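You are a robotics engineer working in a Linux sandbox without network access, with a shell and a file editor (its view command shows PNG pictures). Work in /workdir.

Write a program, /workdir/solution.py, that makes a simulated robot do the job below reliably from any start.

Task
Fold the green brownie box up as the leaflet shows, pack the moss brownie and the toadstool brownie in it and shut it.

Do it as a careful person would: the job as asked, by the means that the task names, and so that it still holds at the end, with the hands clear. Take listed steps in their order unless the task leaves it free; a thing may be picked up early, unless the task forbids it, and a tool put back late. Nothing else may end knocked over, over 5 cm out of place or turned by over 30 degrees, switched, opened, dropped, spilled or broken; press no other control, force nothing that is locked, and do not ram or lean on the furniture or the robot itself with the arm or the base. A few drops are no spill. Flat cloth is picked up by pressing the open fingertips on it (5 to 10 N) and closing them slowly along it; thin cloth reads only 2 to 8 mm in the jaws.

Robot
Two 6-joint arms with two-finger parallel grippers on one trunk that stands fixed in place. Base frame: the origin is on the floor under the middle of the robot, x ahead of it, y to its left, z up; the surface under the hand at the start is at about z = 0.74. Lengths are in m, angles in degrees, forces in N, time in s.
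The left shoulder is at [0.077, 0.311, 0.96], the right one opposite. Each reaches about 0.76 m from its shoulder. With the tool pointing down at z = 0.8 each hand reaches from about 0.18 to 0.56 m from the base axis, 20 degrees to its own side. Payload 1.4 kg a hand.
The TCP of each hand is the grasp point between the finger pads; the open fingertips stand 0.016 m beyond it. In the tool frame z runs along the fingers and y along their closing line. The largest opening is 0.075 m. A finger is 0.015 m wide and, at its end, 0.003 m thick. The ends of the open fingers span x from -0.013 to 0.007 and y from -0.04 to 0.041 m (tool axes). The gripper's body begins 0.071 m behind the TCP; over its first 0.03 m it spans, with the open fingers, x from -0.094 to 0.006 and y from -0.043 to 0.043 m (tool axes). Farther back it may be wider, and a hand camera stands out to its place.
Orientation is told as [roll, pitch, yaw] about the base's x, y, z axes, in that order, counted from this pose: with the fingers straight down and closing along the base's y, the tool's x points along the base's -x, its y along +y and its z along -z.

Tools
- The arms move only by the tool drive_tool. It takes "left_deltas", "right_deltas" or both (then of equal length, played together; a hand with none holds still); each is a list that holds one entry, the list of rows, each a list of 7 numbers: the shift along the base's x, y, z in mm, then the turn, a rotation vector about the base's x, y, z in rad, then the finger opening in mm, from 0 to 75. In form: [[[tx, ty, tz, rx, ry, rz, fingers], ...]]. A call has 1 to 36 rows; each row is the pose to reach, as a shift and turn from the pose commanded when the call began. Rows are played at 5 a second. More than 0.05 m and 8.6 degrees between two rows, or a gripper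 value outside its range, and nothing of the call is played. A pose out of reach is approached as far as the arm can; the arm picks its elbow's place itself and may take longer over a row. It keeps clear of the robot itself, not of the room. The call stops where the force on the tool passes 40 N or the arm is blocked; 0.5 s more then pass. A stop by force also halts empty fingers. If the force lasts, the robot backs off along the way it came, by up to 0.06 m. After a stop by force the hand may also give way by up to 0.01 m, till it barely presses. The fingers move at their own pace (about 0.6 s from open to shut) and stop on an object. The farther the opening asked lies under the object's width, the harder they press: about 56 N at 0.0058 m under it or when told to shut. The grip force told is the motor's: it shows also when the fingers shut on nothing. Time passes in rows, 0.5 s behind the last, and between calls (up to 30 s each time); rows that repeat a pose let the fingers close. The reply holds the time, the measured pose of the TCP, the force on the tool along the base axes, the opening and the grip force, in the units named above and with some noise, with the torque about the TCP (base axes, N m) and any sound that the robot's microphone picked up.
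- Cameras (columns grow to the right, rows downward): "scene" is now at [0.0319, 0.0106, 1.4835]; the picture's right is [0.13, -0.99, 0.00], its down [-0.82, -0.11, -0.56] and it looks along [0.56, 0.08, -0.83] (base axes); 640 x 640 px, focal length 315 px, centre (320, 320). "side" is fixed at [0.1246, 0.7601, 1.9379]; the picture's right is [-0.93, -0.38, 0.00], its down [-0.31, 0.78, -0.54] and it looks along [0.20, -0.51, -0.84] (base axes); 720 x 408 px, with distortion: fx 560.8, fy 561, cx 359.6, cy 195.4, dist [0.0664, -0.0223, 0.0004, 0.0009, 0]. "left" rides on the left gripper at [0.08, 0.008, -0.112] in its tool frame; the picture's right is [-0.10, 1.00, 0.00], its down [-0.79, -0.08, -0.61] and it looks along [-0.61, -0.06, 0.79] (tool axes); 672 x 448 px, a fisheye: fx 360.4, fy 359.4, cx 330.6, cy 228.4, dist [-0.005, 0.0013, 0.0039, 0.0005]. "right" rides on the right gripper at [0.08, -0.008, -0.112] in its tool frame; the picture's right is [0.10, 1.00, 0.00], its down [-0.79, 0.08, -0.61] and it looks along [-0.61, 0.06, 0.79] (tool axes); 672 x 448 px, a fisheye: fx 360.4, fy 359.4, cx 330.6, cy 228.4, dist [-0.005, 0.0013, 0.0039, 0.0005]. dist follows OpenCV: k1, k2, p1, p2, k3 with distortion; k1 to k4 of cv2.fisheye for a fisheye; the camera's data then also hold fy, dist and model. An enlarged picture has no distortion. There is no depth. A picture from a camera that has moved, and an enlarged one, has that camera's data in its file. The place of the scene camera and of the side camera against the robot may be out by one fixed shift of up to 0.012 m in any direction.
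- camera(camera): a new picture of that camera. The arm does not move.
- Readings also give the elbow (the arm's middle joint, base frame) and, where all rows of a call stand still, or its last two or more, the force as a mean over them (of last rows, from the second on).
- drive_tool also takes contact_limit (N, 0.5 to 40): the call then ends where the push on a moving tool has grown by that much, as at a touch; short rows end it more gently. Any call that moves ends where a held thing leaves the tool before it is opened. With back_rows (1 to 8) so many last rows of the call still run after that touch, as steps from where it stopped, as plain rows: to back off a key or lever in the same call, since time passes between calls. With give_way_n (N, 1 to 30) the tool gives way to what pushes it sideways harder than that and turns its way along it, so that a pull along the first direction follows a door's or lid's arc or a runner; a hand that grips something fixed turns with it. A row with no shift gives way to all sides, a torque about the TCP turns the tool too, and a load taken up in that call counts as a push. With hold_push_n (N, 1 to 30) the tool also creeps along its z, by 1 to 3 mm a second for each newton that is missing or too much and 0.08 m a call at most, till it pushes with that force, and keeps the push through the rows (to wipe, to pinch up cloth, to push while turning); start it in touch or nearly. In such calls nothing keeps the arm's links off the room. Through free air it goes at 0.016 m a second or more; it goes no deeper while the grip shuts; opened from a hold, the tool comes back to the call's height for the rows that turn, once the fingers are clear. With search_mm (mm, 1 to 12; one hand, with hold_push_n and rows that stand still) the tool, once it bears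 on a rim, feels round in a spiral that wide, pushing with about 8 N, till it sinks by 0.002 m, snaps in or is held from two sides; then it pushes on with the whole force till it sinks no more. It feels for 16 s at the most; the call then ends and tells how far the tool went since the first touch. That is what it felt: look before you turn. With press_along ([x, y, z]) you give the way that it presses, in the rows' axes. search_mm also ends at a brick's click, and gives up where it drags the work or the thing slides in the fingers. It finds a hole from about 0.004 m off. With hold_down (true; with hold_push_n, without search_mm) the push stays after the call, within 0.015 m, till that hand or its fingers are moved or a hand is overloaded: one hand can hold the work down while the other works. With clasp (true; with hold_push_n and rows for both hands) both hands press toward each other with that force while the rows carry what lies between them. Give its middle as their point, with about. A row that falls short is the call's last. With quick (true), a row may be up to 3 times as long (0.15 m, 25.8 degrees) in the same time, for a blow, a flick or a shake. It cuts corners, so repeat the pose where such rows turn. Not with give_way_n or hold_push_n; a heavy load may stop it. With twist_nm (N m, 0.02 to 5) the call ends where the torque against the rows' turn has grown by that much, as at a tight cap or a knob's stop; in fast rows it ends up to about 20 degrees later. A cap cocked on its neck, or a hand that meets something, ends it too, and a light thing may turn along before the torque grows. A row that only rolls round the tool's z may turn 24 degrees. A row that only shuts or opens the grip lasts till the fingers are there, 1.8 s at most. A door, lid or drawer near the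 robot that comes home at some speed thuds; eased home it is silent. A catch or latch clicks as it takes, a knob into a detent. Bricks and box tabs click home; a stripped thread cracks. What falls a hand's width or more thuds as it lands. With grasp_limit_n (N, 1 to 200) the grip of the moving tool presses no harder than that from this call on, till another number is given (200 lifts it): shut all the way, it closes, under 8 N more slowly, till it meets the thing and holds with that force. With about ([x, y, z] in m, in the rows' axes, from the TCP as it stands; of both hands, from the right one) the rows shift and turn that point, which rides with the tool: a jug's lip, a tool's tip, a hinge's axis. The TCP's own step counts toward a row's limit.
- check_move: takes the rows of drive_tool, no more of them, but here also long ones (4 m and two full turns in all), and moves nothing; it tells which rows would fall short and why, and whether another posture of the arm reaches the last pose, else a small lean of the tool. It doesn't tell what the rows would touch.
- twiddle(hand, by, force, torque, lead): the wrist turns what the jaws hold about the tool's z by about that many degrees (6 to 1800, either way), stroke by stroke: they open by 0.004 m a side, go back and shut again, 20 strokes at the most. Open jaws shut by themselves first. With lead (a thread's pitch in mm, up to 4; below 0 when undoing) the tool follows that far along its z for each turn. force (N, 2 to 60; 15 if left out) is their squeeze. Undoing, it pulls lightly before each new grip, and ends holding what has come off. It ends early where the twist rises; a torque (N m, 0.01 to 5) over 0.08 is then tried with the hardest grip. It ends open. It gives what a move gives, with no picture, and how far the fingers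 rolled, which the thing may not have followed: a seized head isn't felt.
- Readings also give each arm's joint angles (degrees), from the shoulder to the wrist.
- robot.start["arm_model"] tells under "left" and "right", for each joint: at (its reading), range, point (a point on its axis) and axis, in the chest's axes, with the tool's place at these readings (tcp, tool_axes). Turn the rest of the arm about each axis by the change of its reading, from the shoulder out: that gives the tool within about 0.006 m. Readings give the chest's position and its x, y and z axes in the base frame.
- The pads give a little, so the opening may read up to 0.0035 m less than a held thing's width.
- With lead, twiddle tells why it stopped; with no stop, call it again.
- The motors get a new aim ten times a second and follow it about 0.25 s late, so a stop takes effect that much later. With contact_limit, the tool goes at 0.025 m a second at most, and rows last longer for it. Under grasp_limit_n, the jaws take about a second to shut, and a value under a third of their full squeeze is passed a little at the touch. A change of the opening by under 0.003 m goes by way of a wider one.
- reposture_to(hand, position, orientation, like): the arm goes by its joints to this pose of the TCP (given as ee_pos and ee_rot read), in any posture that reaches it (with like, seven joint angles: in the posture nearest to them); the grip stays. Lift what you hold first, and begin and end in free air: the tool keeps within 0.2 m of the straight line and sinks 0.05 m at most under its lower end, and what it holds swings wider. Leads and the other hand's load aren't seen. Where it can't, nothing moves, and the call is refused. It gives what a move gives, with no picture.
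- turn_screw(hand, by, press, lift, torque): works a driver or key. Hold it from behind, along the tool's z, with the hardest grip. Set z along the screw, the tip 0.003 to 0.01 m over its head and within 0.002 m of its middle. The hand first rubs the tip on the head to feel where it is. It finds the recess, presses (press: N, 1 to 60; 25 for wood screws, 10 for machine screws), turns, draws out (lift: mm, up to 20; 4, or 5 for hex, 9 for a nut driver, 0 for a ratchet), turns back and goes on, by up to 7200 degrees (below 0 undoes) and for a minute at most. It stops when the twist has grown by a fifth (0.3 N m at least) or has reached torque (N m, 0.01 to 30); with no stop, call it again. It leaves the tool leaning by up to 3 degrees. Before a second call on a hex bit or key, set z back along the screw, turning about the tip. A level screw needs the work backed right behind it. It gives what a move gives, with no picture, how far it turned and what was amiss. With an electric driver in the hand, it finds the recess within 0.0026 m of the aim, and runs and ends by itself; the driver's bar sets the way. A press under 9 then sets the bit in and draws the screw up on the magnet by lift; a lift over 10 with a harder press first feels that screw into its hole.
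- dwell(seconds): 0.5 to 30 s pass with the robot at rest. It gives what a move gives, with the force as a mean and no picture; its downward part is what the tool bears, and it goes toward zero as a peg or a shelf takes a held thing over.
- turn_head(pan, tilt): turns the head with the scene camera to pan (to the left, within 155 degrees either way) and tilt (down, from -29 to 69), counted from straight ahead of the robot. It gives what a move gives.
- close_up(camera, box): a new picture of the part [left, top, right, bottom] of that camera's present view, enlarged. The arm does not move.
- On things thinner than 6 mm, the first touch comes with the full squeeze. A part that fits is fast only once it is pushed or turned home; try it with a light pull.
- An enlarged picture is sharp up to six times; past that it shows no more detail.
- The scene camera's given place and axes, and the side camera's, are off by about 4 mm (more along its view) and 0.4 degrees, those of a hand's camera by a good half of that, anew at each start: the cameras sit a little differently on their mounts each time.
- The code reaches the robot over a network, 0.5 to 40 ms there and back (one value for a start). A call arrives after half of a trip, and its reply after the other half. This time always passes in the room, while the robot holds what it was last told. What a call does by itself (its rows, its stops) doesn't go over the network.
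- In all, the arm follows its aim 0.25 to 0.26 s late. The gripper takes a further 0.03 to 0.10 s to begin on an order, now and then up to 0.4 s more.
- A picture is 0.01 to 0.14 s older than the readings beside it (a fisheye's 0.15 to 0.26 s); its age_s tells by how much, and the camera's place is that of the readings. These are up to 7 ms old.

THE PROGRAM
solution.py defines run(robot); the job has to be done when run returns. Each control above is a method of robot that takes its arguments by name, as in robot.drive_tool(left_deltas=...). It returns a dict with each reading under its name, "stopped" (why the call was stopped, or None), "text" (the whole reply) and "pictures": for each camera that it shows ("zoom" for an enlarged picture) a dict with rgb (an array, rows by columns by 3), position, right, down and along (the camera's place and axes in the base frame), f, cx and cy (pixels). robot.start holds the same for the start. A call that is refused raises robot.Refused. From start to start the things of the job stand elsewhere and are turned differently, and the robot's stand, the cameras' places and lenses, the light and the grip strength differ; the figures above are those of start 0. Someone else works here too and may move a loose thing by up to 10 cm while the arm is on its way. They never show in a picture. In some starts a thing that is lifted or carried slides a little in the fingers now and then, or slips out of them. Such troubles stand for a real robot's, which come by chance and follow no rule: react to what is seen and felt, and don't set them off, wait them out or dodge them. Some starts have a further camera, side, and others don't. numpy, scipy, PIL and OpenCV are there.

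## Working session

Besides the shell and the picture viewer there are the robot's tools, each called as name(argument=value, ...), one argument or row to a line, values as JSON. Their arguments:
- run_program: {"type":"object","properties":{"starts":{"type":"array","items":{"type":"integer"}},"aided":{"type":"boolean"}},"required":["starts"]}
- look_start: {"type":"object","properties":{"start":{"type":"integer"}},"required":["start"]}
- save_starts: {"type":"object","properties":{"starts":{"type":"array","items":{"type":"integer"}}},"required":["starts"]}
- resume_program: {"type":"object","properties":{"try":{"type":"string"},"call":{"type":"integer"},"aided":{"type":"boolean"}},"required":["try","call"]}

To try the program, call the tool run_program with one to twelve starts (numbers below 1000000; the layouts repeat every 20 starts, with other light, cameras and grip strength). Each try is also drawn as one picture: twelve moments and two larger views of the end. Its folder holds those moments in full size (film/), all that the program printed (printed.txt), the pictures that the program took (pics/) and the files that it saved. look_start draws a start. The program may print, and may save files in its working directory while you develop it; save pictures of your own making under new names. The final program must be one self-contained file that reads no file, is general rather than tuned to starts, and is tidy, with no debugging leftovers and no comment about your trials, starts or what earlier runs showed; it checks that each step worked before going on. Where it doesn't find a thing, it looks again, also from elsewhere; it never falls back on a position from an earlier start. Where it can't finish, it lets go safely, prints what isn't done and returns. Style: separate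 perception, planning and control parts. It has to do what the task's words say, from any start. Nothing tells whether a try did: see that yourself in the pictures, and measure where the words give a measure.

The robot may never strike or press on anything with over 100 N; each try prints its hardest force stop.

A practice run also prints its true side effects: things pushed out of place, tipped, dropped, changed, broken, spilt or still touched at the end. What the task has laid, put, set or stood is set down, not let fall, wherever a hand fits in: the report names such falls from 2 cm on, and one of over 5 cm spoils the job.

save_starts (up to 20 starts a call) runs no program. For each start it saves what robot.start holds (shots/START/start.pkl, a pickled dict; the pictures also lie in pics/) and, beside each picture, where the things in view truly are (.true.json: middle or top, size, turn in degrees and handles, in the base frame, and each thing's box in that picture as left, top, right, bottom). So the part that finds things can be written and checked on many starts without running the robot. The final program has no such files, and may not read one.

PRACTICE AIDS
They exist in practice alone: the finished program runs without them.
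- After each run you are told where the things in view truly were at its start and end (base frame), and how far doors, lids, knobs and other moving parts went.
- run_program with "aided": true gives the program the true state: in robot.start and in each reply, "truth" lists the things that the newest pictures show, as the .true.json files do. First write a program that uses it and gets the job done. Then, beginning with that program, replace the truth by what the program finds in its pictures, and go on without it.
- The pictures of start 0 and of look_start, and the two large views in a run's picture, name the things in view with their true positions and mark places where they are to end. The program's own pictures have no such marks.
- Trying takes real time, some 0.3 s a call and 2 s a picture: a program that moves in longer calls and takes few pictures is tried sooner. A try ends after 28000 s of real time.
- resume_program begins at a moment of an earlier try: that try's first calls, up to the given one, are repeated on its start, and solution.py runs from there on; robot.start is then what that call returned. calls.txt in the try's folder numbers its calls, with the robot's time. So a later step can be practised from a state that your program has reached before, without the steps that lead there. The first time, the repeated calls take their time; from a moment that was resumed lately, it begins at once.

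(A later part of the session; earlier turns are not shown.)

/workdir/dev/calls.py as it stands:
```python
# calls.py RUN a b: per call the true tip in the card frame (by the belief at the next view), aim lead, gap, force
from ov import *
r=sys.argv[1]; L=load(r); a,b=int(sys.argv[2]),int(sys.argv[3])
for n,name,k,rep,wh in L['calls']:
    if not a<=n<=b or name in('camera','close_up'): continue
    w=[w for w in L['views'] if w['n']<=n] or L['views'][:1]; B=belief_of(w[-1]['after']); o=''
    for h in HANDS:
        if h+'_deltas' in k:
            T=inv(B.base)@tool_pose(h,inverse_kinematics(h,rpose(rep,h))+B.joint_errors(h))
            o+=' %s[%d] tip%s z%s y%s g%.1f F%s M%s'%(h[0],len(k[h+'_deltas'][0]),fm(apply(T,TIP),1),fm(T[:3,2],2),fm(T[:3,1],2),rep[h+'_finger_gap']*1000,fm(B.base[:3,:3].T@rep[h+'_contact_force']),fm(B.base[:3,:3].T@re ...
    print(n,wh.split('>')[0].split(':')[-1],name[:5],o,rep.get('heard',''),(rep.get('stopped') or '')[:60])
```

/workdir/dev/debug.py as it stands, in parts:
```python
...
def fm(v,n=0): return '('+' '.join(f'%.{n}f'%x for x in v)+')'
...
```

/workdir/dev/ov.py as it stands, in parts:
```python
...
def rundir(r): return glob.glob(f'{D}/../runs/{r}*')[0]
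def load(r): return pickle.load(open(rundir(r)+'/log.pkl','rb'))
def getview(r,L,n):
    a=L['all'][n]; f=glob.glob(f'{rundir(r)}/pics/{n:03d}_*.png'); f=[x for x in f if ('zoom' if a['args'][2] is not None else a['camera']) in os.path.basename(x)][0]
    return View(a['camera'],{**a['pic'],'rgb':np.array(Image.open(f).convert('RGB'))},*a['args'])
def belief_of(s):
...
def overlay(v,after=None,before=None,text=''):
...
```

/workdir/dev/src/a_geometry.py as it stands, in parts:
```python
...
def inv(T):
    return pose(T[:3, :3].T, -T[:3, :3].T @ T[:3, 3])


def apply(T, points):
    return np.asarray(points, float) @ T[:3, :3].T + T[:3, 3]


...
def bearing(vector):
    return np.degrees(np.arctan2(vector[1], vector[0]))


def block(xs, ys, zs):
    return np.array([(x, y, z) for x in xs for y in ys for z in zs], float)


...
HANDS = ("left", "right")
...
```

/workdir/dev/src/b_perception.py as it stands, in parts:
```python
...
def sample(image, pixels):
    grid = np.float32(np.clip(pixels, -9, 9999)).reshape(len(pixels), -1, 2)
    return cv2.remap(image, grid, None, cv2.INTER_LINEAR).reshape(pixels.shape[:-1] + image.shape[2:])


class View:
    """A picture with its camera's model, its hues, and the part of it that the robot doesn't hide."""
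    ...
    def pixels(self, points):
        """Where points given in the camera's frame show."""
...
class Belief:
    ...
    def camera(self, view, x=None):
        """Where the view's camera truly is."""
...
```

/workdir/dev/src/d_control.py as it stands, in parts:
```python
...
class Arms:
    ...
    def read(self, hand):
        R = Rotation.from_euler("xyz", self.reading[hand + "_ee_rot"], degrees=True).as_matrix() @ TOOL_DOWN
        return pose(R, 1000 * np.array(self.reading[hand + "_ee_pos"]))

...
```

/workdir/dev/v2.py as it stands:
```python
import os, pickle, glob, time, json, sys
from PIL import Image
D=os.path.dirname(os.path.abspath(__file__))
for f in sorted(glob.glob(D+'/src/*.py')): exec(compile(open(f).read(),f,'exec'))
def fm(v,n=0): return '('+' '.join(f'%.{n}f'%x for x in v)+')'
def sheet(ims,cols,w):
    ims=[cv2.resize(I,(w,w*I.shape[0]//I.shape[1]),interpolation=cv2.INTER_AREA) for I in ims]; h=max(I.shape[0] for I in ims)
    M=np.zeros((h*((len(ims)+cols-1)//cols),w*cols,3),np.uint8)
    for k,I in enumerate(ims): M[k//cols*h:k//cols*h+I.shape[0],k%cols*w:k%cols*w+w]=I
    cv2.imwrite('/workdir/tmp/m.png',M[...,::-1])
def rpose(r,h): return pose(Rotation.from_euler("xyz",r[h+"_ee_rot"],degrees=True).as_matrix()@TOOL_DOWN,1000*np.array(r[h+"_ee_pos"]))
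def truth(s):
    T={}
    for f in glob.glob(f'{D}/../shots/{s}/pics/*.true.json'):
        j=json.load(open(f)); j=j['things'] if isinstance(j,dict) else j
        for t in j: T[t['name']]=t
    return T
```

View /workdir/tmp/m.png

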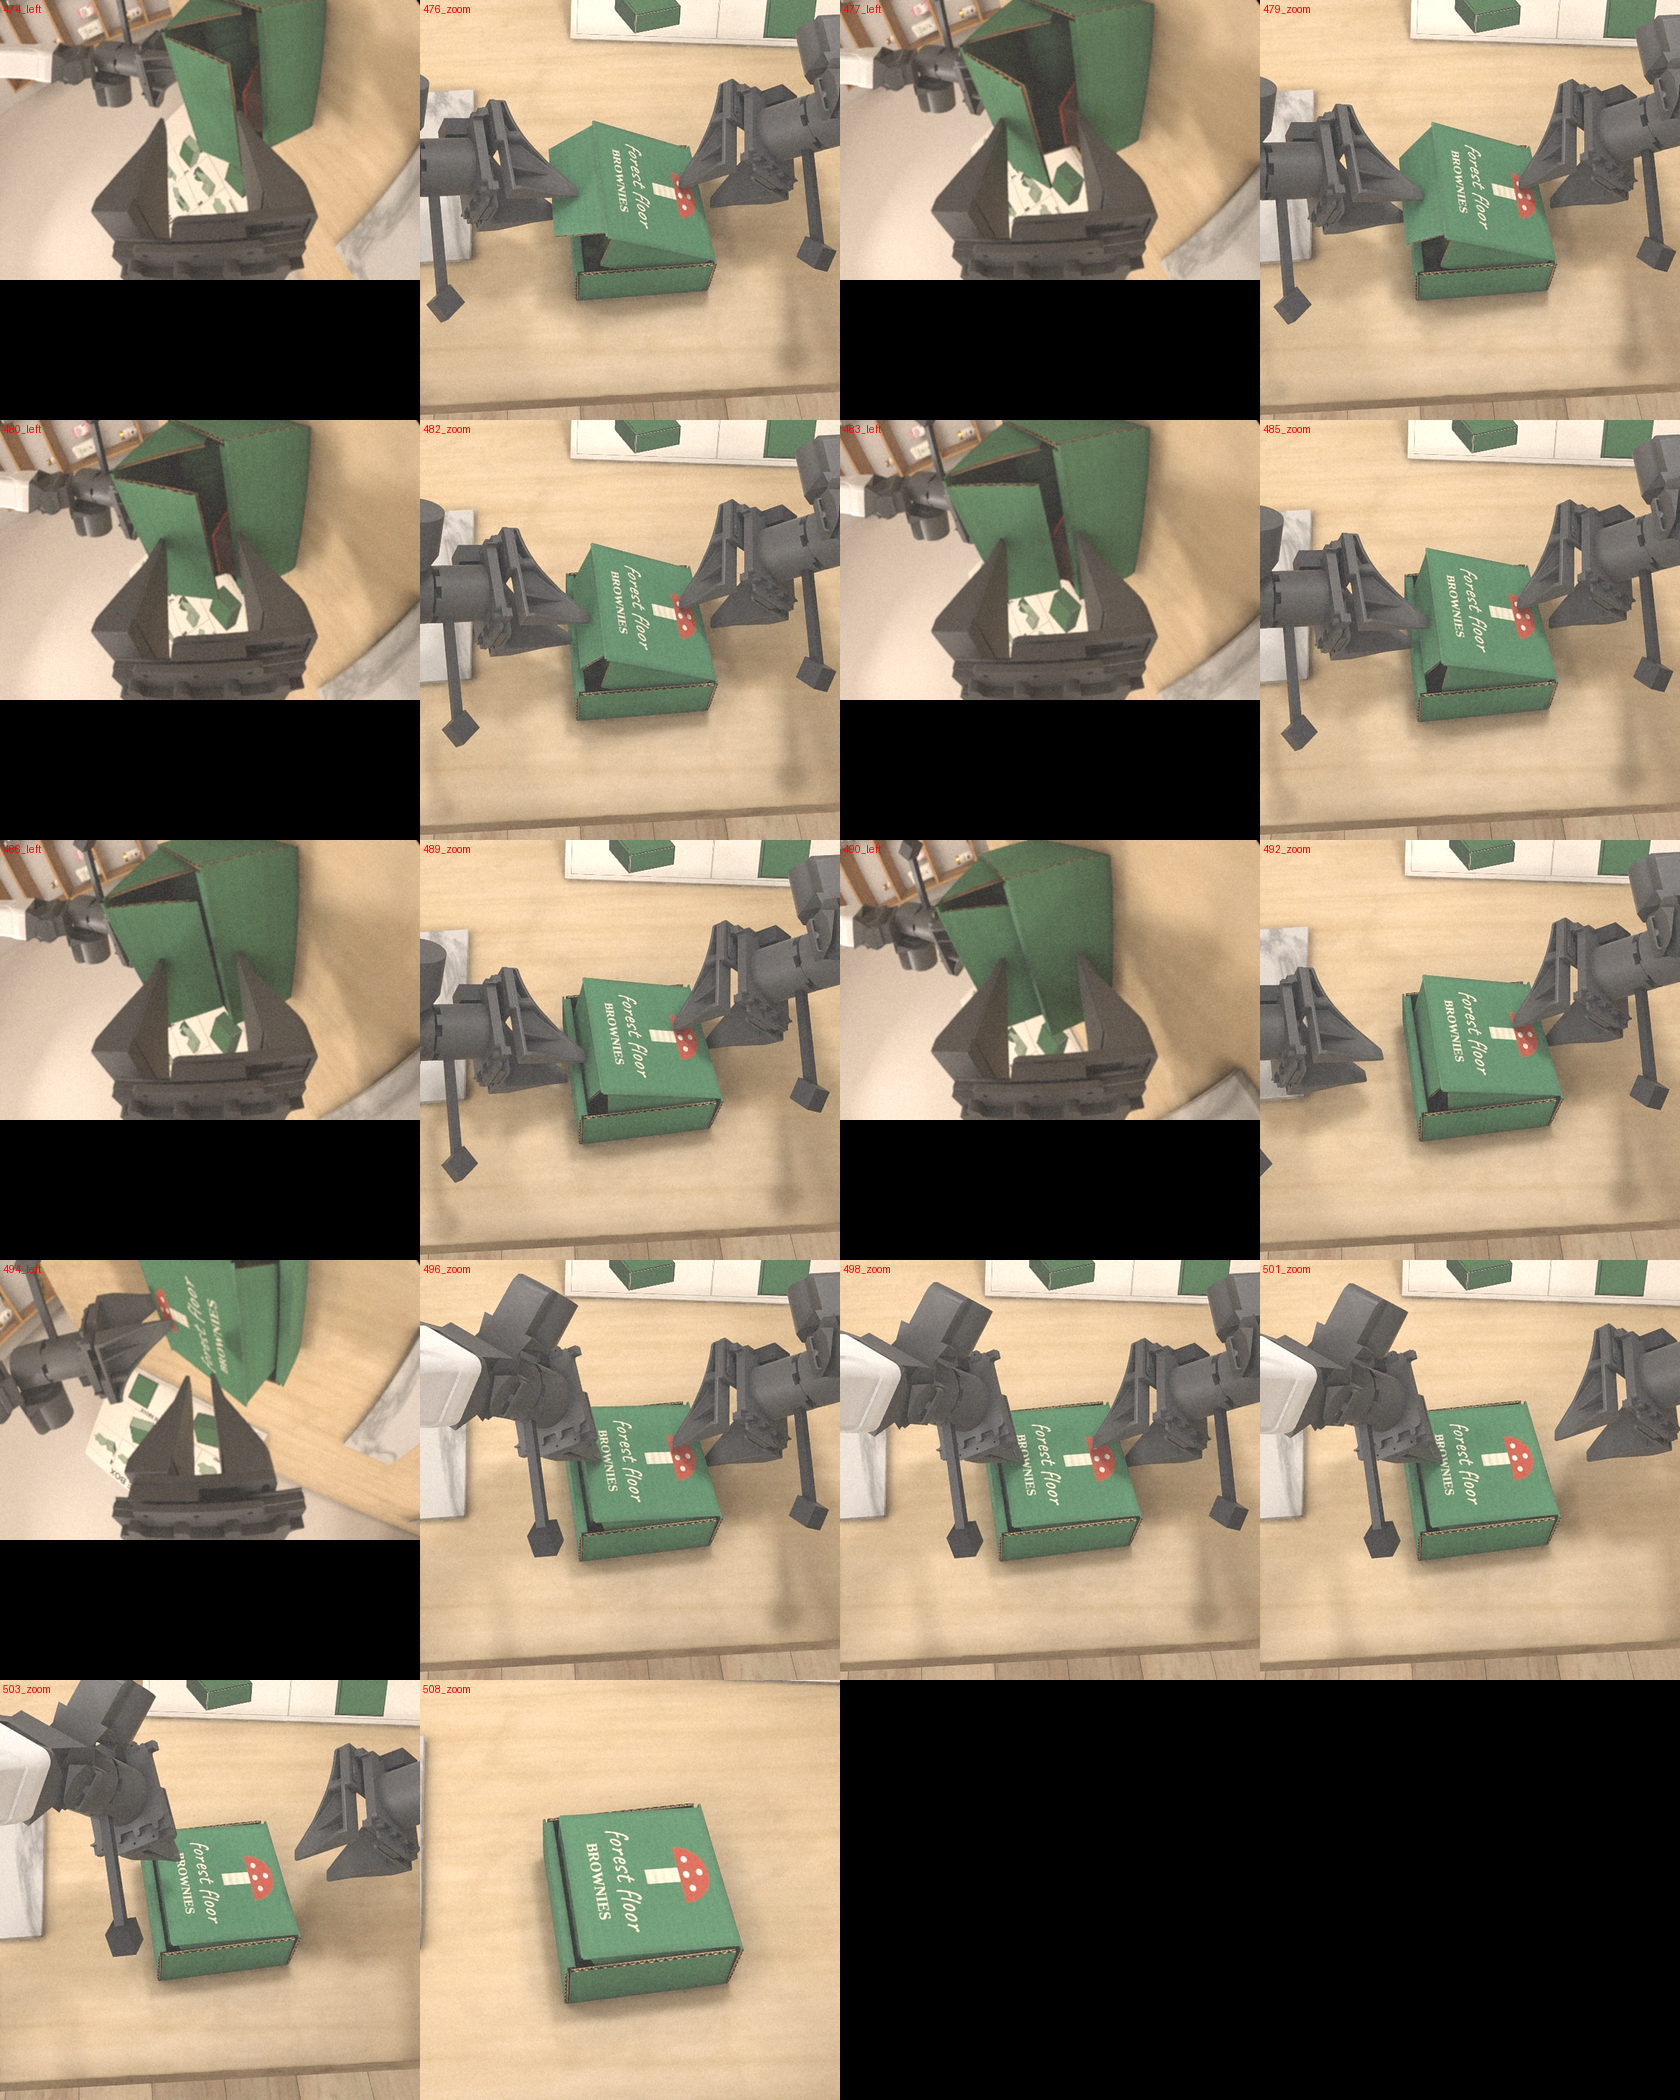

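```bash
cd /workdir/dev; python3 - <<'E'
s=open('ov.py').read()
a=s.index("    a=L['all'][n]; f="); b=s.index("    return View(a['camera']")
s=s[:a]+"    a=L['all'][n]; fs=sorted(glob.glob(f'{rundir(r)}/pics/*.png'),key=lambda x:int(os.path.basename(x).split('_')[0])); f=fs[sorted(L['all']).index(n)-len(L['all'])]\n"+s[b:]
open('ov.py','w').write(s)
E
python3 ov.py 048_start13 241,242,243,246,247,262 3 520; tail -2 ../runs/048_start13/calls.txt
```

```text
286 476.6 s drive_tool
287 477.9 s drive_tool
```

View /workdir/tmp/m.png

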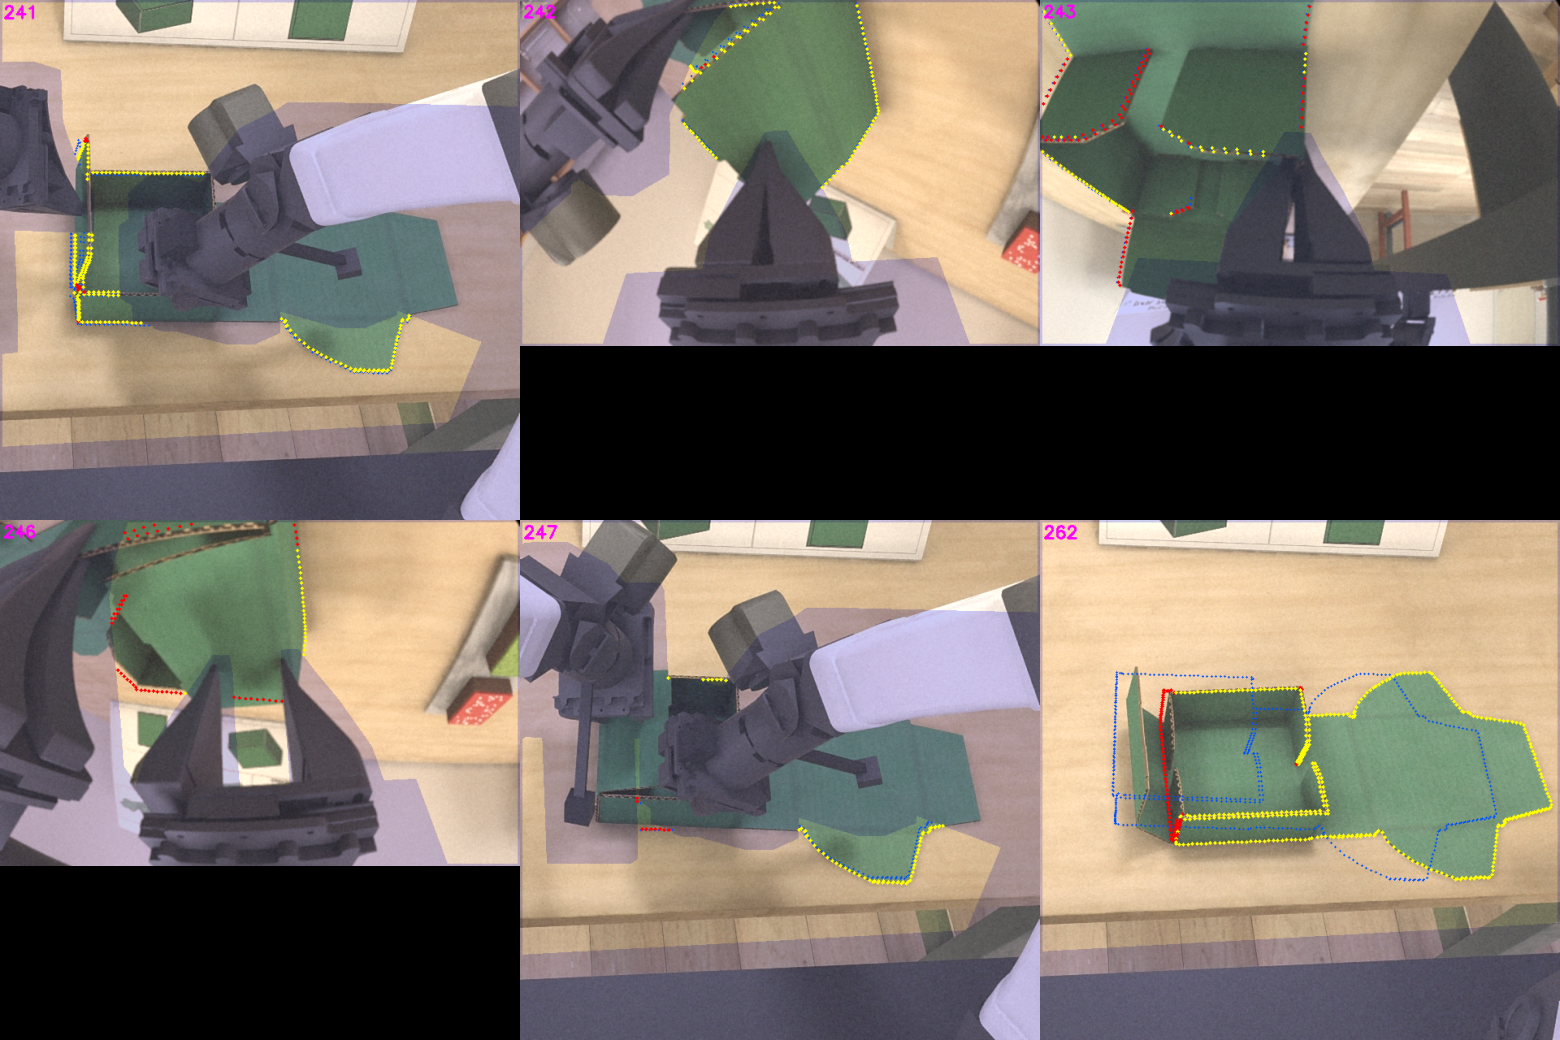

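```bash
cd /workdir/dev; cat > tru.py <<'E'
# tru.py RUN n1,n2: true angles at these views
from ov import *
def ab(n): return {'near wing':'nw','far wing':'fw','front wall':'F','wall top':'T','inner wall':'I','back wall':'B'}.get(n) or ''.join(w[0] for w in n.split())
if __name__=='__main__':
  L=load(sys.argv[1])
  for n in map(int,sys.argv[2].split(',')):
    B,ang,o=L['all'][n]['truth']; print(n,'' if B is None else fm(B[:3,3])+'%.0f t%.0f'%(bearing(B[:3,0]),np.degrees(np.arccos(B[2,2]))),' '.join('%s=%.1f'%(ab(k),v) for k,v in ang.items() if abs(v)>.5))
E
python3 tru.py 048_start13 224,231,241,246,247; python3 - <<'E'
import pickle,glob
for r in ('038','032','031'):
    d=glob.glob(f'../runs/{r}*')[0]
    print(r); print(''.join(l for l in open(d+'/printed.txt') if any(w in l for w in(' up ','rolled','upright','let go',' down ')))[-900:])
E
python3 - <<'E'
import sys; sys.argv=['x']
from ov import *
L=load('048_start13'); v=getview('048_start13',L,246); w=getview('048_start13',L,247)
a=overlay(v)[:260,:420]; b=overlay(w); H=b.shape[0]; b=b[int(H*.25):int(H*.7),int(H*.03):int(H*.55)]
sheet([a,b],2,760)
E
```

```text
224 (390 -215 740)-2 t0 nbe=90.6 F=-1.4 fbe=90.7 ns=91.4 ffe=89.4 nfe=89.0 fs=91.9
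231 (390 -215 740)-2 t0 ns=91.4 nbe=90.6 nfe=89.0 fbe=90.7 F=-1.1 fs=91.9 ffe=89.4
241 (408 -112 740)-3 t0 I=4.3 ns=89.7 nbe=90.4 T=4.8 F=89.4 nfe=89.6 ffe=89.6 fbe=90.5 fs=91.9
246 (412 -116 740)-5 t0 I=8.5 T=69.5 ns=89.3 nbe=90.4 F=90.1 ffe=89.7 nfe=89.7 fs=91.8 fbe=90.5
247 (412 -116 740)-5 t0 I=8.4 T=69.6 ns=89.3 nbe=90.4 F=90.1 ffe=89.7 nfe=89.7 fs=91.8 fbe=90.5
038
226 down box(390 -225 742)y-2t0 rs=89 rbe=90 iw=4 wt=4 rfe=86 fw=8 lbe=89 ls=88 lfe=88 L (-5 4 3) R (2 -2 12)
229 up box(393 -228 741)y-4t0 iw=6 rs=89 rbe=90 wt=7 fw=89 rfe=90 lfe=90 lbe=89 ls=88 L (-7 8 2) R (1 -1 9)
232 rolled box(393 -228 742)y-4t0 fw=90 iw=61 wt=94 lfe=90 rs=90 rbe=90 rfe=90 ls=90 lbe=89 L (-7 10 4) R (1 0 9)
234 upright gap 22.4 (14 57 32) [] box(393 -228 743)y-4t1 iw=67 fw=89 wt=95 lfe=90 rs=90 rbe=90 rfe=90 ls=90 lbe=89 L (-5 8 1) R (0 -0 11)
238 let go gap 22.4 (9 65 31) [] box(389 -220 742)y-4t0 iw=67 fw=89 wt=95 lfe=90 rfe=90 ls=90 rbe=90 rs=90 lbe=89 L (-5 8 2) R (-0 1 -4)

032
10 down box(379 -154 742)y-2t0 rs=90 rbe=89 iw=4 wt=4 rfe=90 fw=8 lbe=90 ls=81 lfe=89 L (-3 3 3) R (-7 -6 16)
12 up box(381 -156 741)y-4t0 iw=6 rs=90 rbe=89 wt=7 fw=90 rfe=90 lfe=90 lbe=90 ls=81 L (-7 8 1) R (-3 -4 13)

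031
10 down box(379 -153 742)y-2t0 rs=89 rbe=89 iw=4 wt=4 rfe=90 fw=8 lbe=90 ls=81 lfe=88 L (-4 3 3) R (-4 -5 14)
12 up box(381 -155 741)y-4t0 iw=6 rs=90 rbe=89 wt=7 fw=90 rfe=90 lfe=90 lbe=90 ls=81 L (-6 7 1) R (-3 -3 14)
```

View /workdir/tmp/m.png

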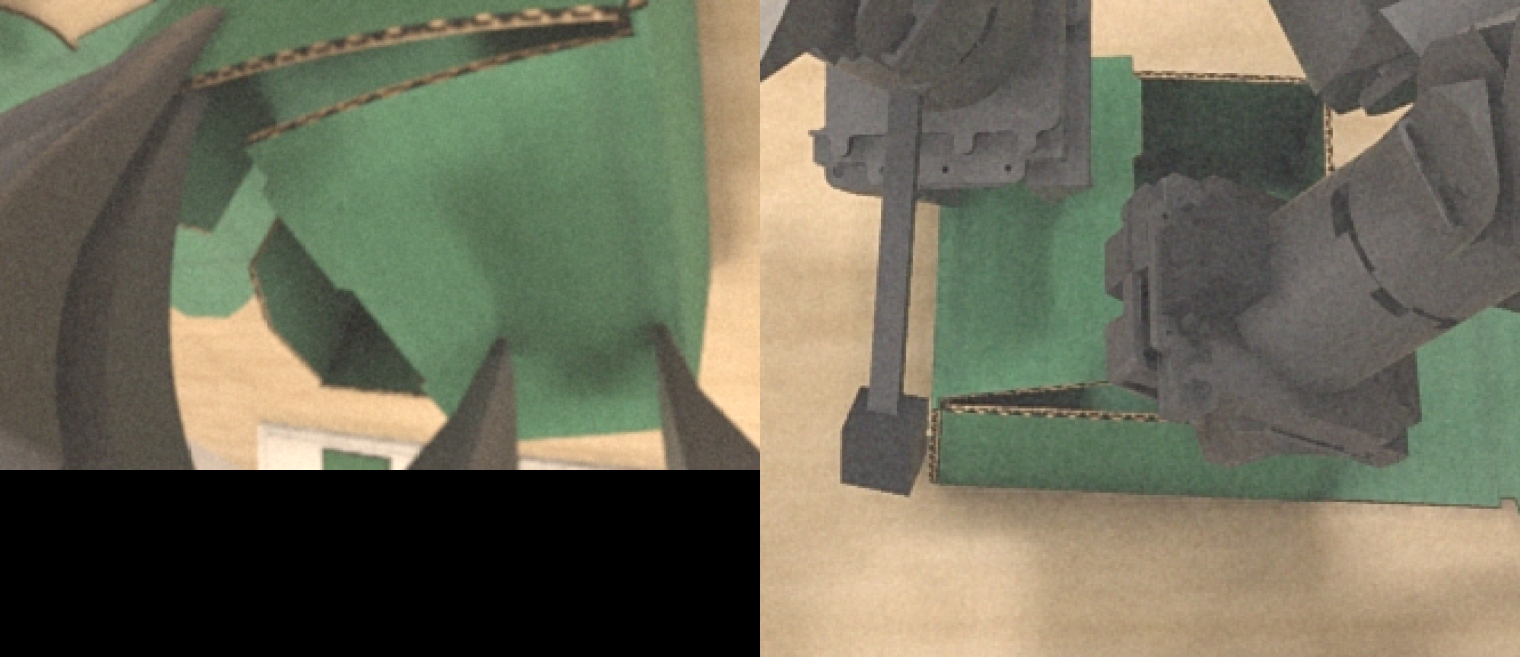

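```bash
cd /workdir/dev; python3 calls.py 048_start6 33 49 | cut -c1-150;  python3 calls.py 048_start1 9 19| cut -c1-150; python3 calls.py 048_start13 34 37| cut -c1-150; python3 calls.py 048_start13 51 60| cut -c1-150; python3 calls.py 048_start13 109 128| cut -c1-150
```

```text
33 1171 drive  r[4] tip(2.1 -29.1 0.2) z(0.01 0.01 -1.00) y(-0.32 0.95 0.00) g75.0 F(-0 1 3) M(-0.10 0.06 0.06)  
34 1171 drive  r[9] tip(0.6 -29.8 -4.5) z(0.00 0.00 -1.00) y(-0.32 0.95 0.00) g74.9 F(2 2 14) M(-0.40 0.04 0.15)  
35 1171 drive  r[4] tip(3.4 -36.5 -4.2) z(0.01 -0.01 -1.00) y(-0.42 0.91 -0.01) g75.0 F(-1 4 13) M(0.33 0.30 -0.35)  
36 1171 drive  r[3] tip(3.4 -36.0 -4.3) z(0.01 -0.01 -1.00) y(-0.42 0.91 -0.01) g75.0 F(2 3 14) M(0.29 0.39 -0.40)  
37 1171 drive  r[7] tip(5.2 -33.8 47.4) z(0.01 -0.00 -1.00) y(-0.42 0.91 -0.01) g75.0 F(-0 1 -3) M(0.07 -0.07 -0.04)  
38 1171 dwell   
41 1171 drive  r[9] tip(-0.1 -30.2 28.4) z(0.00 -0.00 -1.00) y(-0.30 0.95 -0.00) g75.0 F(0 1 3) M(-0.12 0.08 0.08)  
42 1171 dwell   
44 1171 drive  r[2] tip(0.0 -30.2 10.5) z(0.00 -0.00 -1.00) y(-0.30 0.95 -0.00) g75.0 F(-0 1 2) M(-0.10 0.10 0.07)  
45 1171 drive  r[4] tip(1.2 -29.8 -0.1) z(0.01 0.00 -1.00) y(-0.30 0.95 -0.00) g75.0 F(-0 0 3) M(-0.09 0.06 0.09)  
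46 1171 drive  r[9] tip(-0.7 -29.9 -4.6) z(-0.00 0.00 -1.00) y(-0.30 0.95 0.00) g74.9 F(-0 2 13) M(-0.42 0.04 0.10)  
47 1171 drive  r[3] tip(-3.1 -24.7 -4.3) z(-0.02 -0.00 -1.00) y(-0.36 0.93 0.01) g75.0 F(-5 -6 13) M(-0.27 -0.13 -0.24)  
48 1171 drive  r[3] tip(-2.9 -25.9 -3.4) z(-0.02 0.00 -1.00) y(-0.38 0.93 0.01) g75.0 F(4 -0 9) M(-0.58 -0.23 -0.30)  
49 1171 drive  r[7] tip(1.0 -26.2 47.7) z(-0.01 0.00 -1.00) y(-0.38 0.93 0.00) g75.0 F(-0 -1 -3) M(0.00 -0.06 0.02)  
9 1171 drive  r[2] tip(-0.7 -31.4 10.4) z(-0.00 -0.01 -1.00) y(-0.36 0.93 -0.01) g74.9 F(-0 1 3) M(-0.11 0.05 0.05)  
10 1171 drive  r[4] tip(-1.6 -30.6 1.8) z(-0.00 -0.00 -1.00) y(-0.36 0.93 -0.00) g74.9 F(1 -1 7) M(0.01 0.10 0.00)  
11 1171 drive  r[9] tip(-2.2 -30.9 0.8) z(-0.00 -0.00 -1.00) y(-0.35 0.94 0.00) g74.9 F(1 0 16) M(0.12 0.09 0.08)  
12 1171 drive  r[13] tip(122.1 -128.2 0.8) z(-0.05 -0.02 -1.00) y(-0.21 0.98 -0.01) g74.9 F(-8 3 10) M(0.08 -0.01 -0.04)  
13 1171 drive  r[3] tip(124.8 -127.0 1.1) z(-0.08 -0.03 -1.00) y(-0.21 0.98 -0.01) g74.9 F(-10 -1 12) M(0.31 -0.05 0.22)  
14 1171 drive  r[3] tip(127.1 -125.6 1.2) z(-0.09 -0.03 -1.00) y(-0.21 0.98 -0.01) g74.9 F(-12 -3 12) M(0.42 0.03 0.30)  
15 1171 drive  r[3] tip(142.6 -124.0 1.9) z(-0.05 -0.03 -1.00) y(-0.19 0.98 -0.02) g74.9 F(-10 -3 9) M(0.26 0.18 0.18)  
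16 1171 drive  r[3] tip(142.5 -123.7 2.3) z(-0.01 -0.04 -1.00) y(-0.19 0.98 -0.03) g74.9 F(6 -2 9) M(0.45 0.21 0.13)  
17 1171 drive  r[3] tip(142.2 -123.4 2.9) z(0.03 -0.05 -1.00) y(-0.19 0.98 -0.05) g74.9 F(6 -3 10) M(0.41 0.28 0.07)  
18 1171 drive  r[7] tip(143.9 -123.8 53.2) z(0.03 -0.05 -1.00) y(-0.19 0.98 -0.05) g74.9 F(1 0 -2) M(0.03 -0.09 0.03)  
19 1171 dwell   
34 1175 drive  r[2] tip(-104.5 -25.4 12.1) z(0.08 -0.01 -1.00) y(-1.00 -0.00 -0.08) g75.2 F(-1 0 3) M(-0.07 0.09 -0.12)  
35 1175 drive  r[2] tip(-103.8 -25.1 10.2) z(0.09 0.00 -1.00) y(-1.00 -0.00 -0.09) g75.2 F(1 2 1) M(-0.12 0.05 -0.06)  
36 1175 drive  r[2] tip(-101.6 -25.3 13.5) z(0.09 0.00 -1.00) y(-1.00 -0.01 -0.09) g75.2 F(-1 1 -4) M(0.01 -0.10 -0.07)  
37 1176 drive  r[8] tip(-105.7 -26.8 4.6) z(0.08 -0.01 -1.00) y(-1.00 -0.00 -0.08) g75.2 F(0 -0 2) M(0.09 0.13 0.03)  stopped in row 4 (right hand): t
51 1175 drive  r[2] tip(-102.7 -25.1 11.6) z(0.09 -0.00 -1.00) y(-1.00 0.00 -0.09) g75.2 F(-1 0 3) M(-0.09 0.04 0.08)  
52 1176 drive  r[8] tip(-105.6 -25.5 2.9) z(0.07 0.00 -1.00) y(-1.00 -0.00 -0.07) g74.8 F(-1 -0 23) M(0.15 0.81 -0.10)  
53 1182 drive  r[1] tip(-105.5 -25.8 2.7) z(0.07 -0.00 -1.00) y(-1.00 -0.00 -0.07) g74.8 F(-2 1 24) M(0.12 0.75 -0.14)  
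54 1182 drive  r[1] tip(-105.5 -25.8 2.5) z(0.06 0.00 -1.00) y(-1.00 -0.00 -0.06) g74.8 F(-3 -0 24) M(0.01 0.76 -0.11)  
55 1182 drive  r[1] tip(-105.6 -25.8 2.0) z(0.05 0.00 -1.00) y(-1.00 -0.00 -0.05) g74.8 F(-1 0 22) M(0.04 0.70 -0.12)  
56 1182 drive  r[1] tip(-105.5 -25.8 1.6) z(0.04 0.00 -1.00) y(-1.00 -0.00 -0.04) g74.8 F(-1 1 21) M(0.07 0.67 -0.10)  
57 1182 drive  r[1] tip(-105.4 -25.7 1.4) z(0.03 0.00 -1.00) y(-1.00 -0.00 -0.03) g74.8 F(-2 0 21) M(0.03 0.16 -0.06)  
58 1183 drive  r[1] tip(-105.0 -25.8 1.3) z(0.03 0.00 -1.00) y(-1.00 -0.00 -0.03) g66.4 F(-2 4 20) M(-0.08 -0.51 -0.02)  
59 1185 drive  r[9] tip(-102.3 -25.9 21.5) z(-0.54 -0.01 -0.84) y(-0.84 -0.00 0.54) g57.6 F(-1 0 14) M(-0.13 -0.59 -0.09)  
60 1187 drive  r[3] tip(-108.9 -26.1 25.7) z(-0.56 -0.00 -0.83) y(-0.83 -0.00 0.56) g74.4 F(-3 1 16) M(-0.03 -0.53 -0.08)  
109 1202 drive  r[2] tip(104.2 -25.5 12.6) z(-0.18 0.34 -0.92) y(-0.98 -0.00 0.19) g75.2 F(-4 -1 2) M(-0.11 0.14 -0.04)  
110 1202 drive  r[2] tip(107.1 -25.2 13.0) z(-0.17 0.34 -0.92) y(-0.98 -0.00 0.18) g75.2 F(-1 -1 -2) M(-0.03 0.02 0.05)  
111 1202 drive  r[2] tip(108.1 -24.9 13.1) z(-0.17 0.34 -0.93) y(-0.98 -0.00 0.18) g75.2 F(3 2 -2) M(-0.05 0.09 0.08)  
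112 1203 drive  r[2] tip(111.8 -24.9 12.6) z(-0.15 0.34 -0.93) y(-0.99 -0.00 0.16) g75.2 F(8 1 -1) M(-0.07 0.12 0.10)  
113 1203 drive  r[2] tip(109.5 -25.1 10.1) z(-0.16 0.34 -0.93) y(-0.99 -0.00 0.17) g75.2 F(4 1 -2) M(-0.07 -0.04 0.08)  
114 1206 drive  r[28] tip(24.0 -24.2 34.6) z(-0.12 0.35 -0.93) y(-0.99 0.00 0.13) g28.0 F(8 -0 5) M(-0.09 -0.07 0.08)  
115 1211 dwell   
118 1216 drive  r[3] tip(25.7 -23.4 29.0) z(-0.11 0.35 -0.93) y(-0.99 0.00 0.12) g28.0 F(4 -1 15) M(-0.00 -0.15 0.03)  
119 1211 dwell   
122 1216 drive  r[3] tip(25.2 -22.7 27.5) z(-0.11 0.35 -0.93) y(-0.99 0.00 0.11) g28.0 F(1 -0 18) M(-0.14 -0.11 -0.00)  
123 1211 dwell   
126 1216 drive  r[3] tip(23.9 -23.2 26.4) z(-0.11 0.35 -0.93) y(-0.99 0.00 0.11) g27.6 F(2 -2 21) M(0.01 -0.14 0.02)  
127 1218 dwell   
128 1220 drive  r[16] tip(63.0 -25.7 107.0) z(-0.16 0.34 -0.93) y(-0.98 0.00 0.18) g49.6 F(-0 0 -4) M(0.10 -0.06 -0.05)  
```

```bash
cd /workdir/dev; cat > t7.py <<'E'
from v2 import *
ims=[]
for s in (0,1,6,13,9,17):
  r=pickle.load(open(f'../shots/{s}/start.pkl','rb'))
  for h in HANDS:
    v=View(h,r['pictures'][h],{k:rpose(r,k) for k in HANDS},{k:75 for k in HANDS})
    I=v.picture['rgb'].astype(float); I=np.uint8(255*np.clip(I/np.percentile(I,99),0,1)**.8).copy(); I=cv2.resize(I,None,fx=2,fy=2,interpolation=cv2.INTER_CUBIC)
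    for sg in (-1,1):
      for x in (-6,6):
        for t in (0,3):
          p=v.pixels(apply(inv(v.frame)@v.tool,[x,sg*(37.5+t),16])); cv2.circle(I,tuple(np.int32(2*p+1)),2,(255,0,0) if x>0 else (0,255,255),-1)
      for z in (-6,-28): p=v.pixels(apply(inv(v.frame)@v.tool,[6,sg*37.5,z])); cv2.circle(I,tuple(np.int32(2*p+1)),2,(255,255,0),-1)
    ims.append(I[290:620,380:980])
sheet(ims,3,520)
E
python3 t7.py
```

```text
(no output)
```

View /workdir/tmp/m.png

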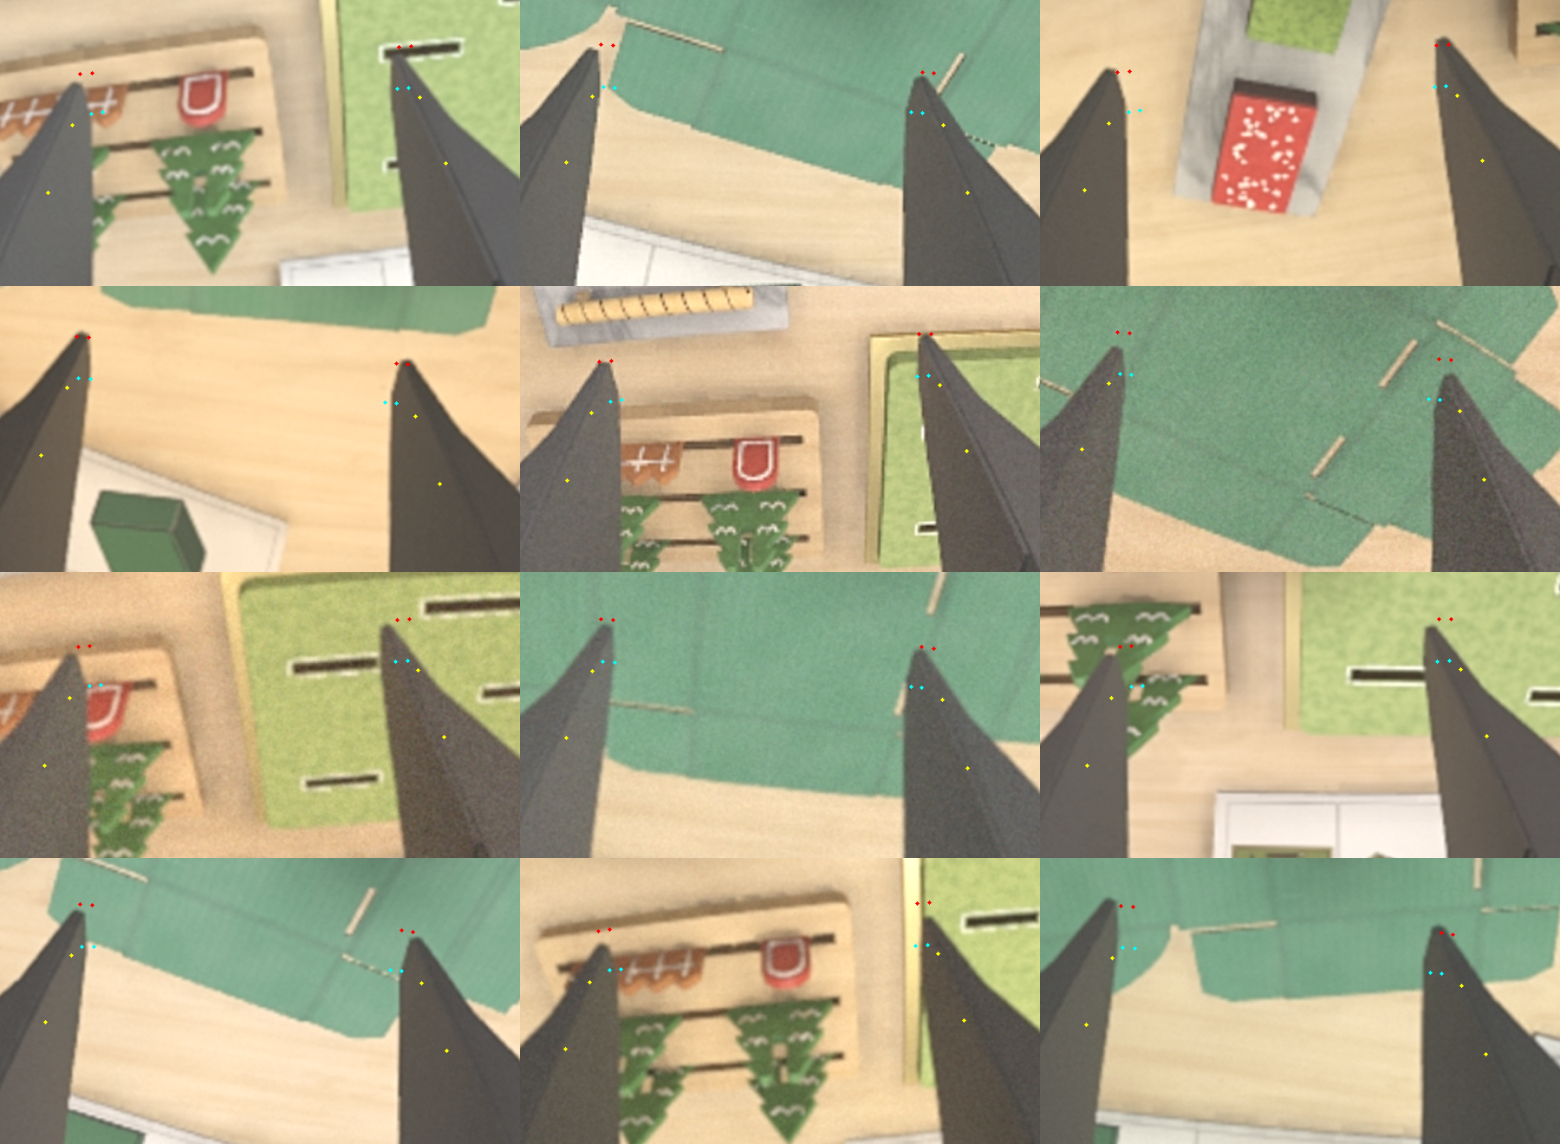

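```bash
cd /workdir/dev; cat > t8.py <<'E'
from v2 import *
from scipy.optimize import minimize
V=[]
for s in range(20):
  r=pickle.load(open(f'../shots/{s}/start.pkl','rb'))
  for h in HANDS:
    v=View(h,r['pictures'][h],{k:rpose(r,k) for k in HANDS},{k:75 for k in HANDS}); v.gap=r[h+'_finger_gap']*1000
    v.sl=np.float32(np.dstack(np.gradient(np.sqrt(cv2.GaussianBlur(v.picture['rgb'][...,1].astype(np.float32),(0,0),1)))[::-1])); V.append(v)
def outline(p): return np.array([(p[0],0,-4),(p[1],0,16),(p[2],p[3],16),(p[2],p[4],16),(6,p[5],-4)])
def pts(v,p,sg):
    O=(outline(p)+[0,v.gap/2,0])*[1,sg,1]; px=v.pixels(apply(inv(v.frame)@v.tool,O))
    P=np.vstack([np.linspace(a,b,9)[1:-1] for a,b in zip(px,px[1:])]); d=np.repeat(np.diff(px,axis=0),7,0); n=d[:,::-1]*[sg,-sg]/np.linalg.norm(d,axis=1)[:,None]
    return P,n
def sc(v,P,n,S): return np.sqrt(np.maximum(0,(sample(v.sl,P[None]+S[:,None])*n).sum(2))).mean(1)
G=block(np.arange(-18,18.1,.5),np.arange(-18,18.1,.5),(0,))[:,:2]
p=np.array([-22,-3,5,1,3,8.])
for it in range(5):
    S=[[G[sc(v,*pts(v,p,sg),G).argmax()] for sg in(-1,1)] for v in V]
    f=lambda p:-np.mean([sc(v,*pts(v,p,sg),s[k][None])[0] for v,s in zip(V,S) for k,sg in enumerate((-1,1))])
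    o=minimize(f,p,method='Powell',options=dict(maxfev=250,xtol=.05)); p=o.x; S=np.array(S); print(fm(p,2),'%.3f'%o.fun,fm(S[::2].mean(0).ravel(),1),fm(S[1::2].mean(0).ravel(),1),fm(S.std(0).ravel(),1))
for v,s in list(zip(V,S)): print(v.camera[0],fm(s.ravel(),1),fm([sc(v,*pts(v,p,sg),s[k][None])[0] for k,sg in enumerate((-1,1))],2),end=' | ')
E
python3 t8.py
```

```text
(-20.46 -2.81 5.21 1.04 3.19 6.23) -1.008 (-0.9 1.1 0.5 0.6) (-2.0 0.5 -1.6 0.3) (4.3 3.4 4.6 3.6)
(-20.46 -2.81 5.26 1.02 3.15 6.17) -1.014 (-0.9 1.1 0.5 0.8) (-2.1 0.4 -1.6 0.2) (4.4 3.4 4.7 3.6)
(-20.46 -2.81 5.25 0.99 3.15 6.17) -1.014 (-1.0 1.1 0.6 0.8) (-2.1 0.4 -1.5 0.3) (4.4 3.4 4.7 3.6)
(-20.62 -2.83 5.27 0.97 3.13 6.16) -1.014 (-1.0 1.1 0.6 0.8) (-2.1 0.4 -1.5 0.3) (4.4 3.4 4.7 3.6)
(-20.64 -2.84 5.27 0.96 3.12 6.15) -1.014 (-1.1 1.1 0.6 0.8) (-2.1 0.4 -1.5 0.3) (4.4 3.4 4.7 3.7)
l (-5.5 3.5 -6.0 0.0) (0.72 0.89) | r (-7.5 1.0 -5.0 0.5) (1.17 0.96) | l (-7.5 -3.5 -0.5 -5.5) (1.23 1.14) | r (1.0 -3.5 2.5 -3.5) (1.18 1.23) | l (-2.0 -3.5 4.0 -4.5) (1.08 1.13) | r (-5.5 5.0 -2.5 5.0) (0.98 1.28) | l (-5.5 1.0 -1.0 1.5) (1.06 1.16) | r (-4.5 1.5 -5.5 0.5) (0.90 0.98) | l (-2.0 4.5 3.0 3.5) (0.85 1.02) | r (-11.0 -5.0 -9.5 -6.0) (0.89 0.99) | l (-5.0 1.0 2.0 1.0) (0.98 1.12) | r (-1.0 2.0 -5.5 2.0) (0.82 1.15) | l (0.0 -1.0 -1.0 -1.5) (0.96 1.00) | r (-3.0 7.0 2.0 7.0) (0.82 0.85) | l (2.5 -6.5 7.0 -7.0) (1.22 1.08) | r (-2.0 2.0 -4.5 2.0) (1.09 1.19) | l (5.0 -1.5 9.5 -1.0) (0.80 1.12) | r (6.5 3.0 3.0 3.5) (0.84 0.97) | l (-8.0 3.0 -9.5 3.0) (0.78 1.12) | r (-3.5 2.0 4.5 2.5) (1.13 1.10) | l (1.5 0.5 2.0 -0.5) (0.84 1.03) | r (-1.0 1.0 1.5 2.0) (0.90 1.00) | l (1.0 -0.5 2.0 -0.5) (1.04 1.05) | r (-5.0 -3.0 -1.0 -3.5) (0.95 1.05) | l (1.0 0.5 2.5 0.0) (0.82 1.08) | r (-1.0 1.5 -1.5 1.5) (0.93 0.91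) | l (-6.5 3.0 -10.5 2.5) (0.68 0.93) | r (1.0 1.5 -5.0 0.0) (0.78 0.84) | l (-1.5 2.0 1.5 1.0) (1.05 0.91) | r (4.0 1.0 5.0 1.5) (1.07 1.18) | l (4.5 4.5 -2.0 6.5) (0.78 1.16) | r (-1.5 -1.5 -2.0 -1.0) (1.23 1.30) | l (-5.0 5.5 -4.0 5.5) (1.08 1.02) | r (-3.5 -7.5 -2.0 -7.0) (1.07 1.10) | l (-0.5 6.0 1.5 7.0) (0.73 1.12) | r (-8.5 -6.0 -5.5 -6.0) (0.93 1.02) | l (5.0 0.5 2.0 1.0) (0.88 1.06) | r (-2.0 4.5 -2.5 4.0) (1.06 1.19) | l (7.0 4.0 10.0 4.0) (0.91 1.17) | r (5.0 2.0 3.0 1.5) (1.10 1.21) | 
```

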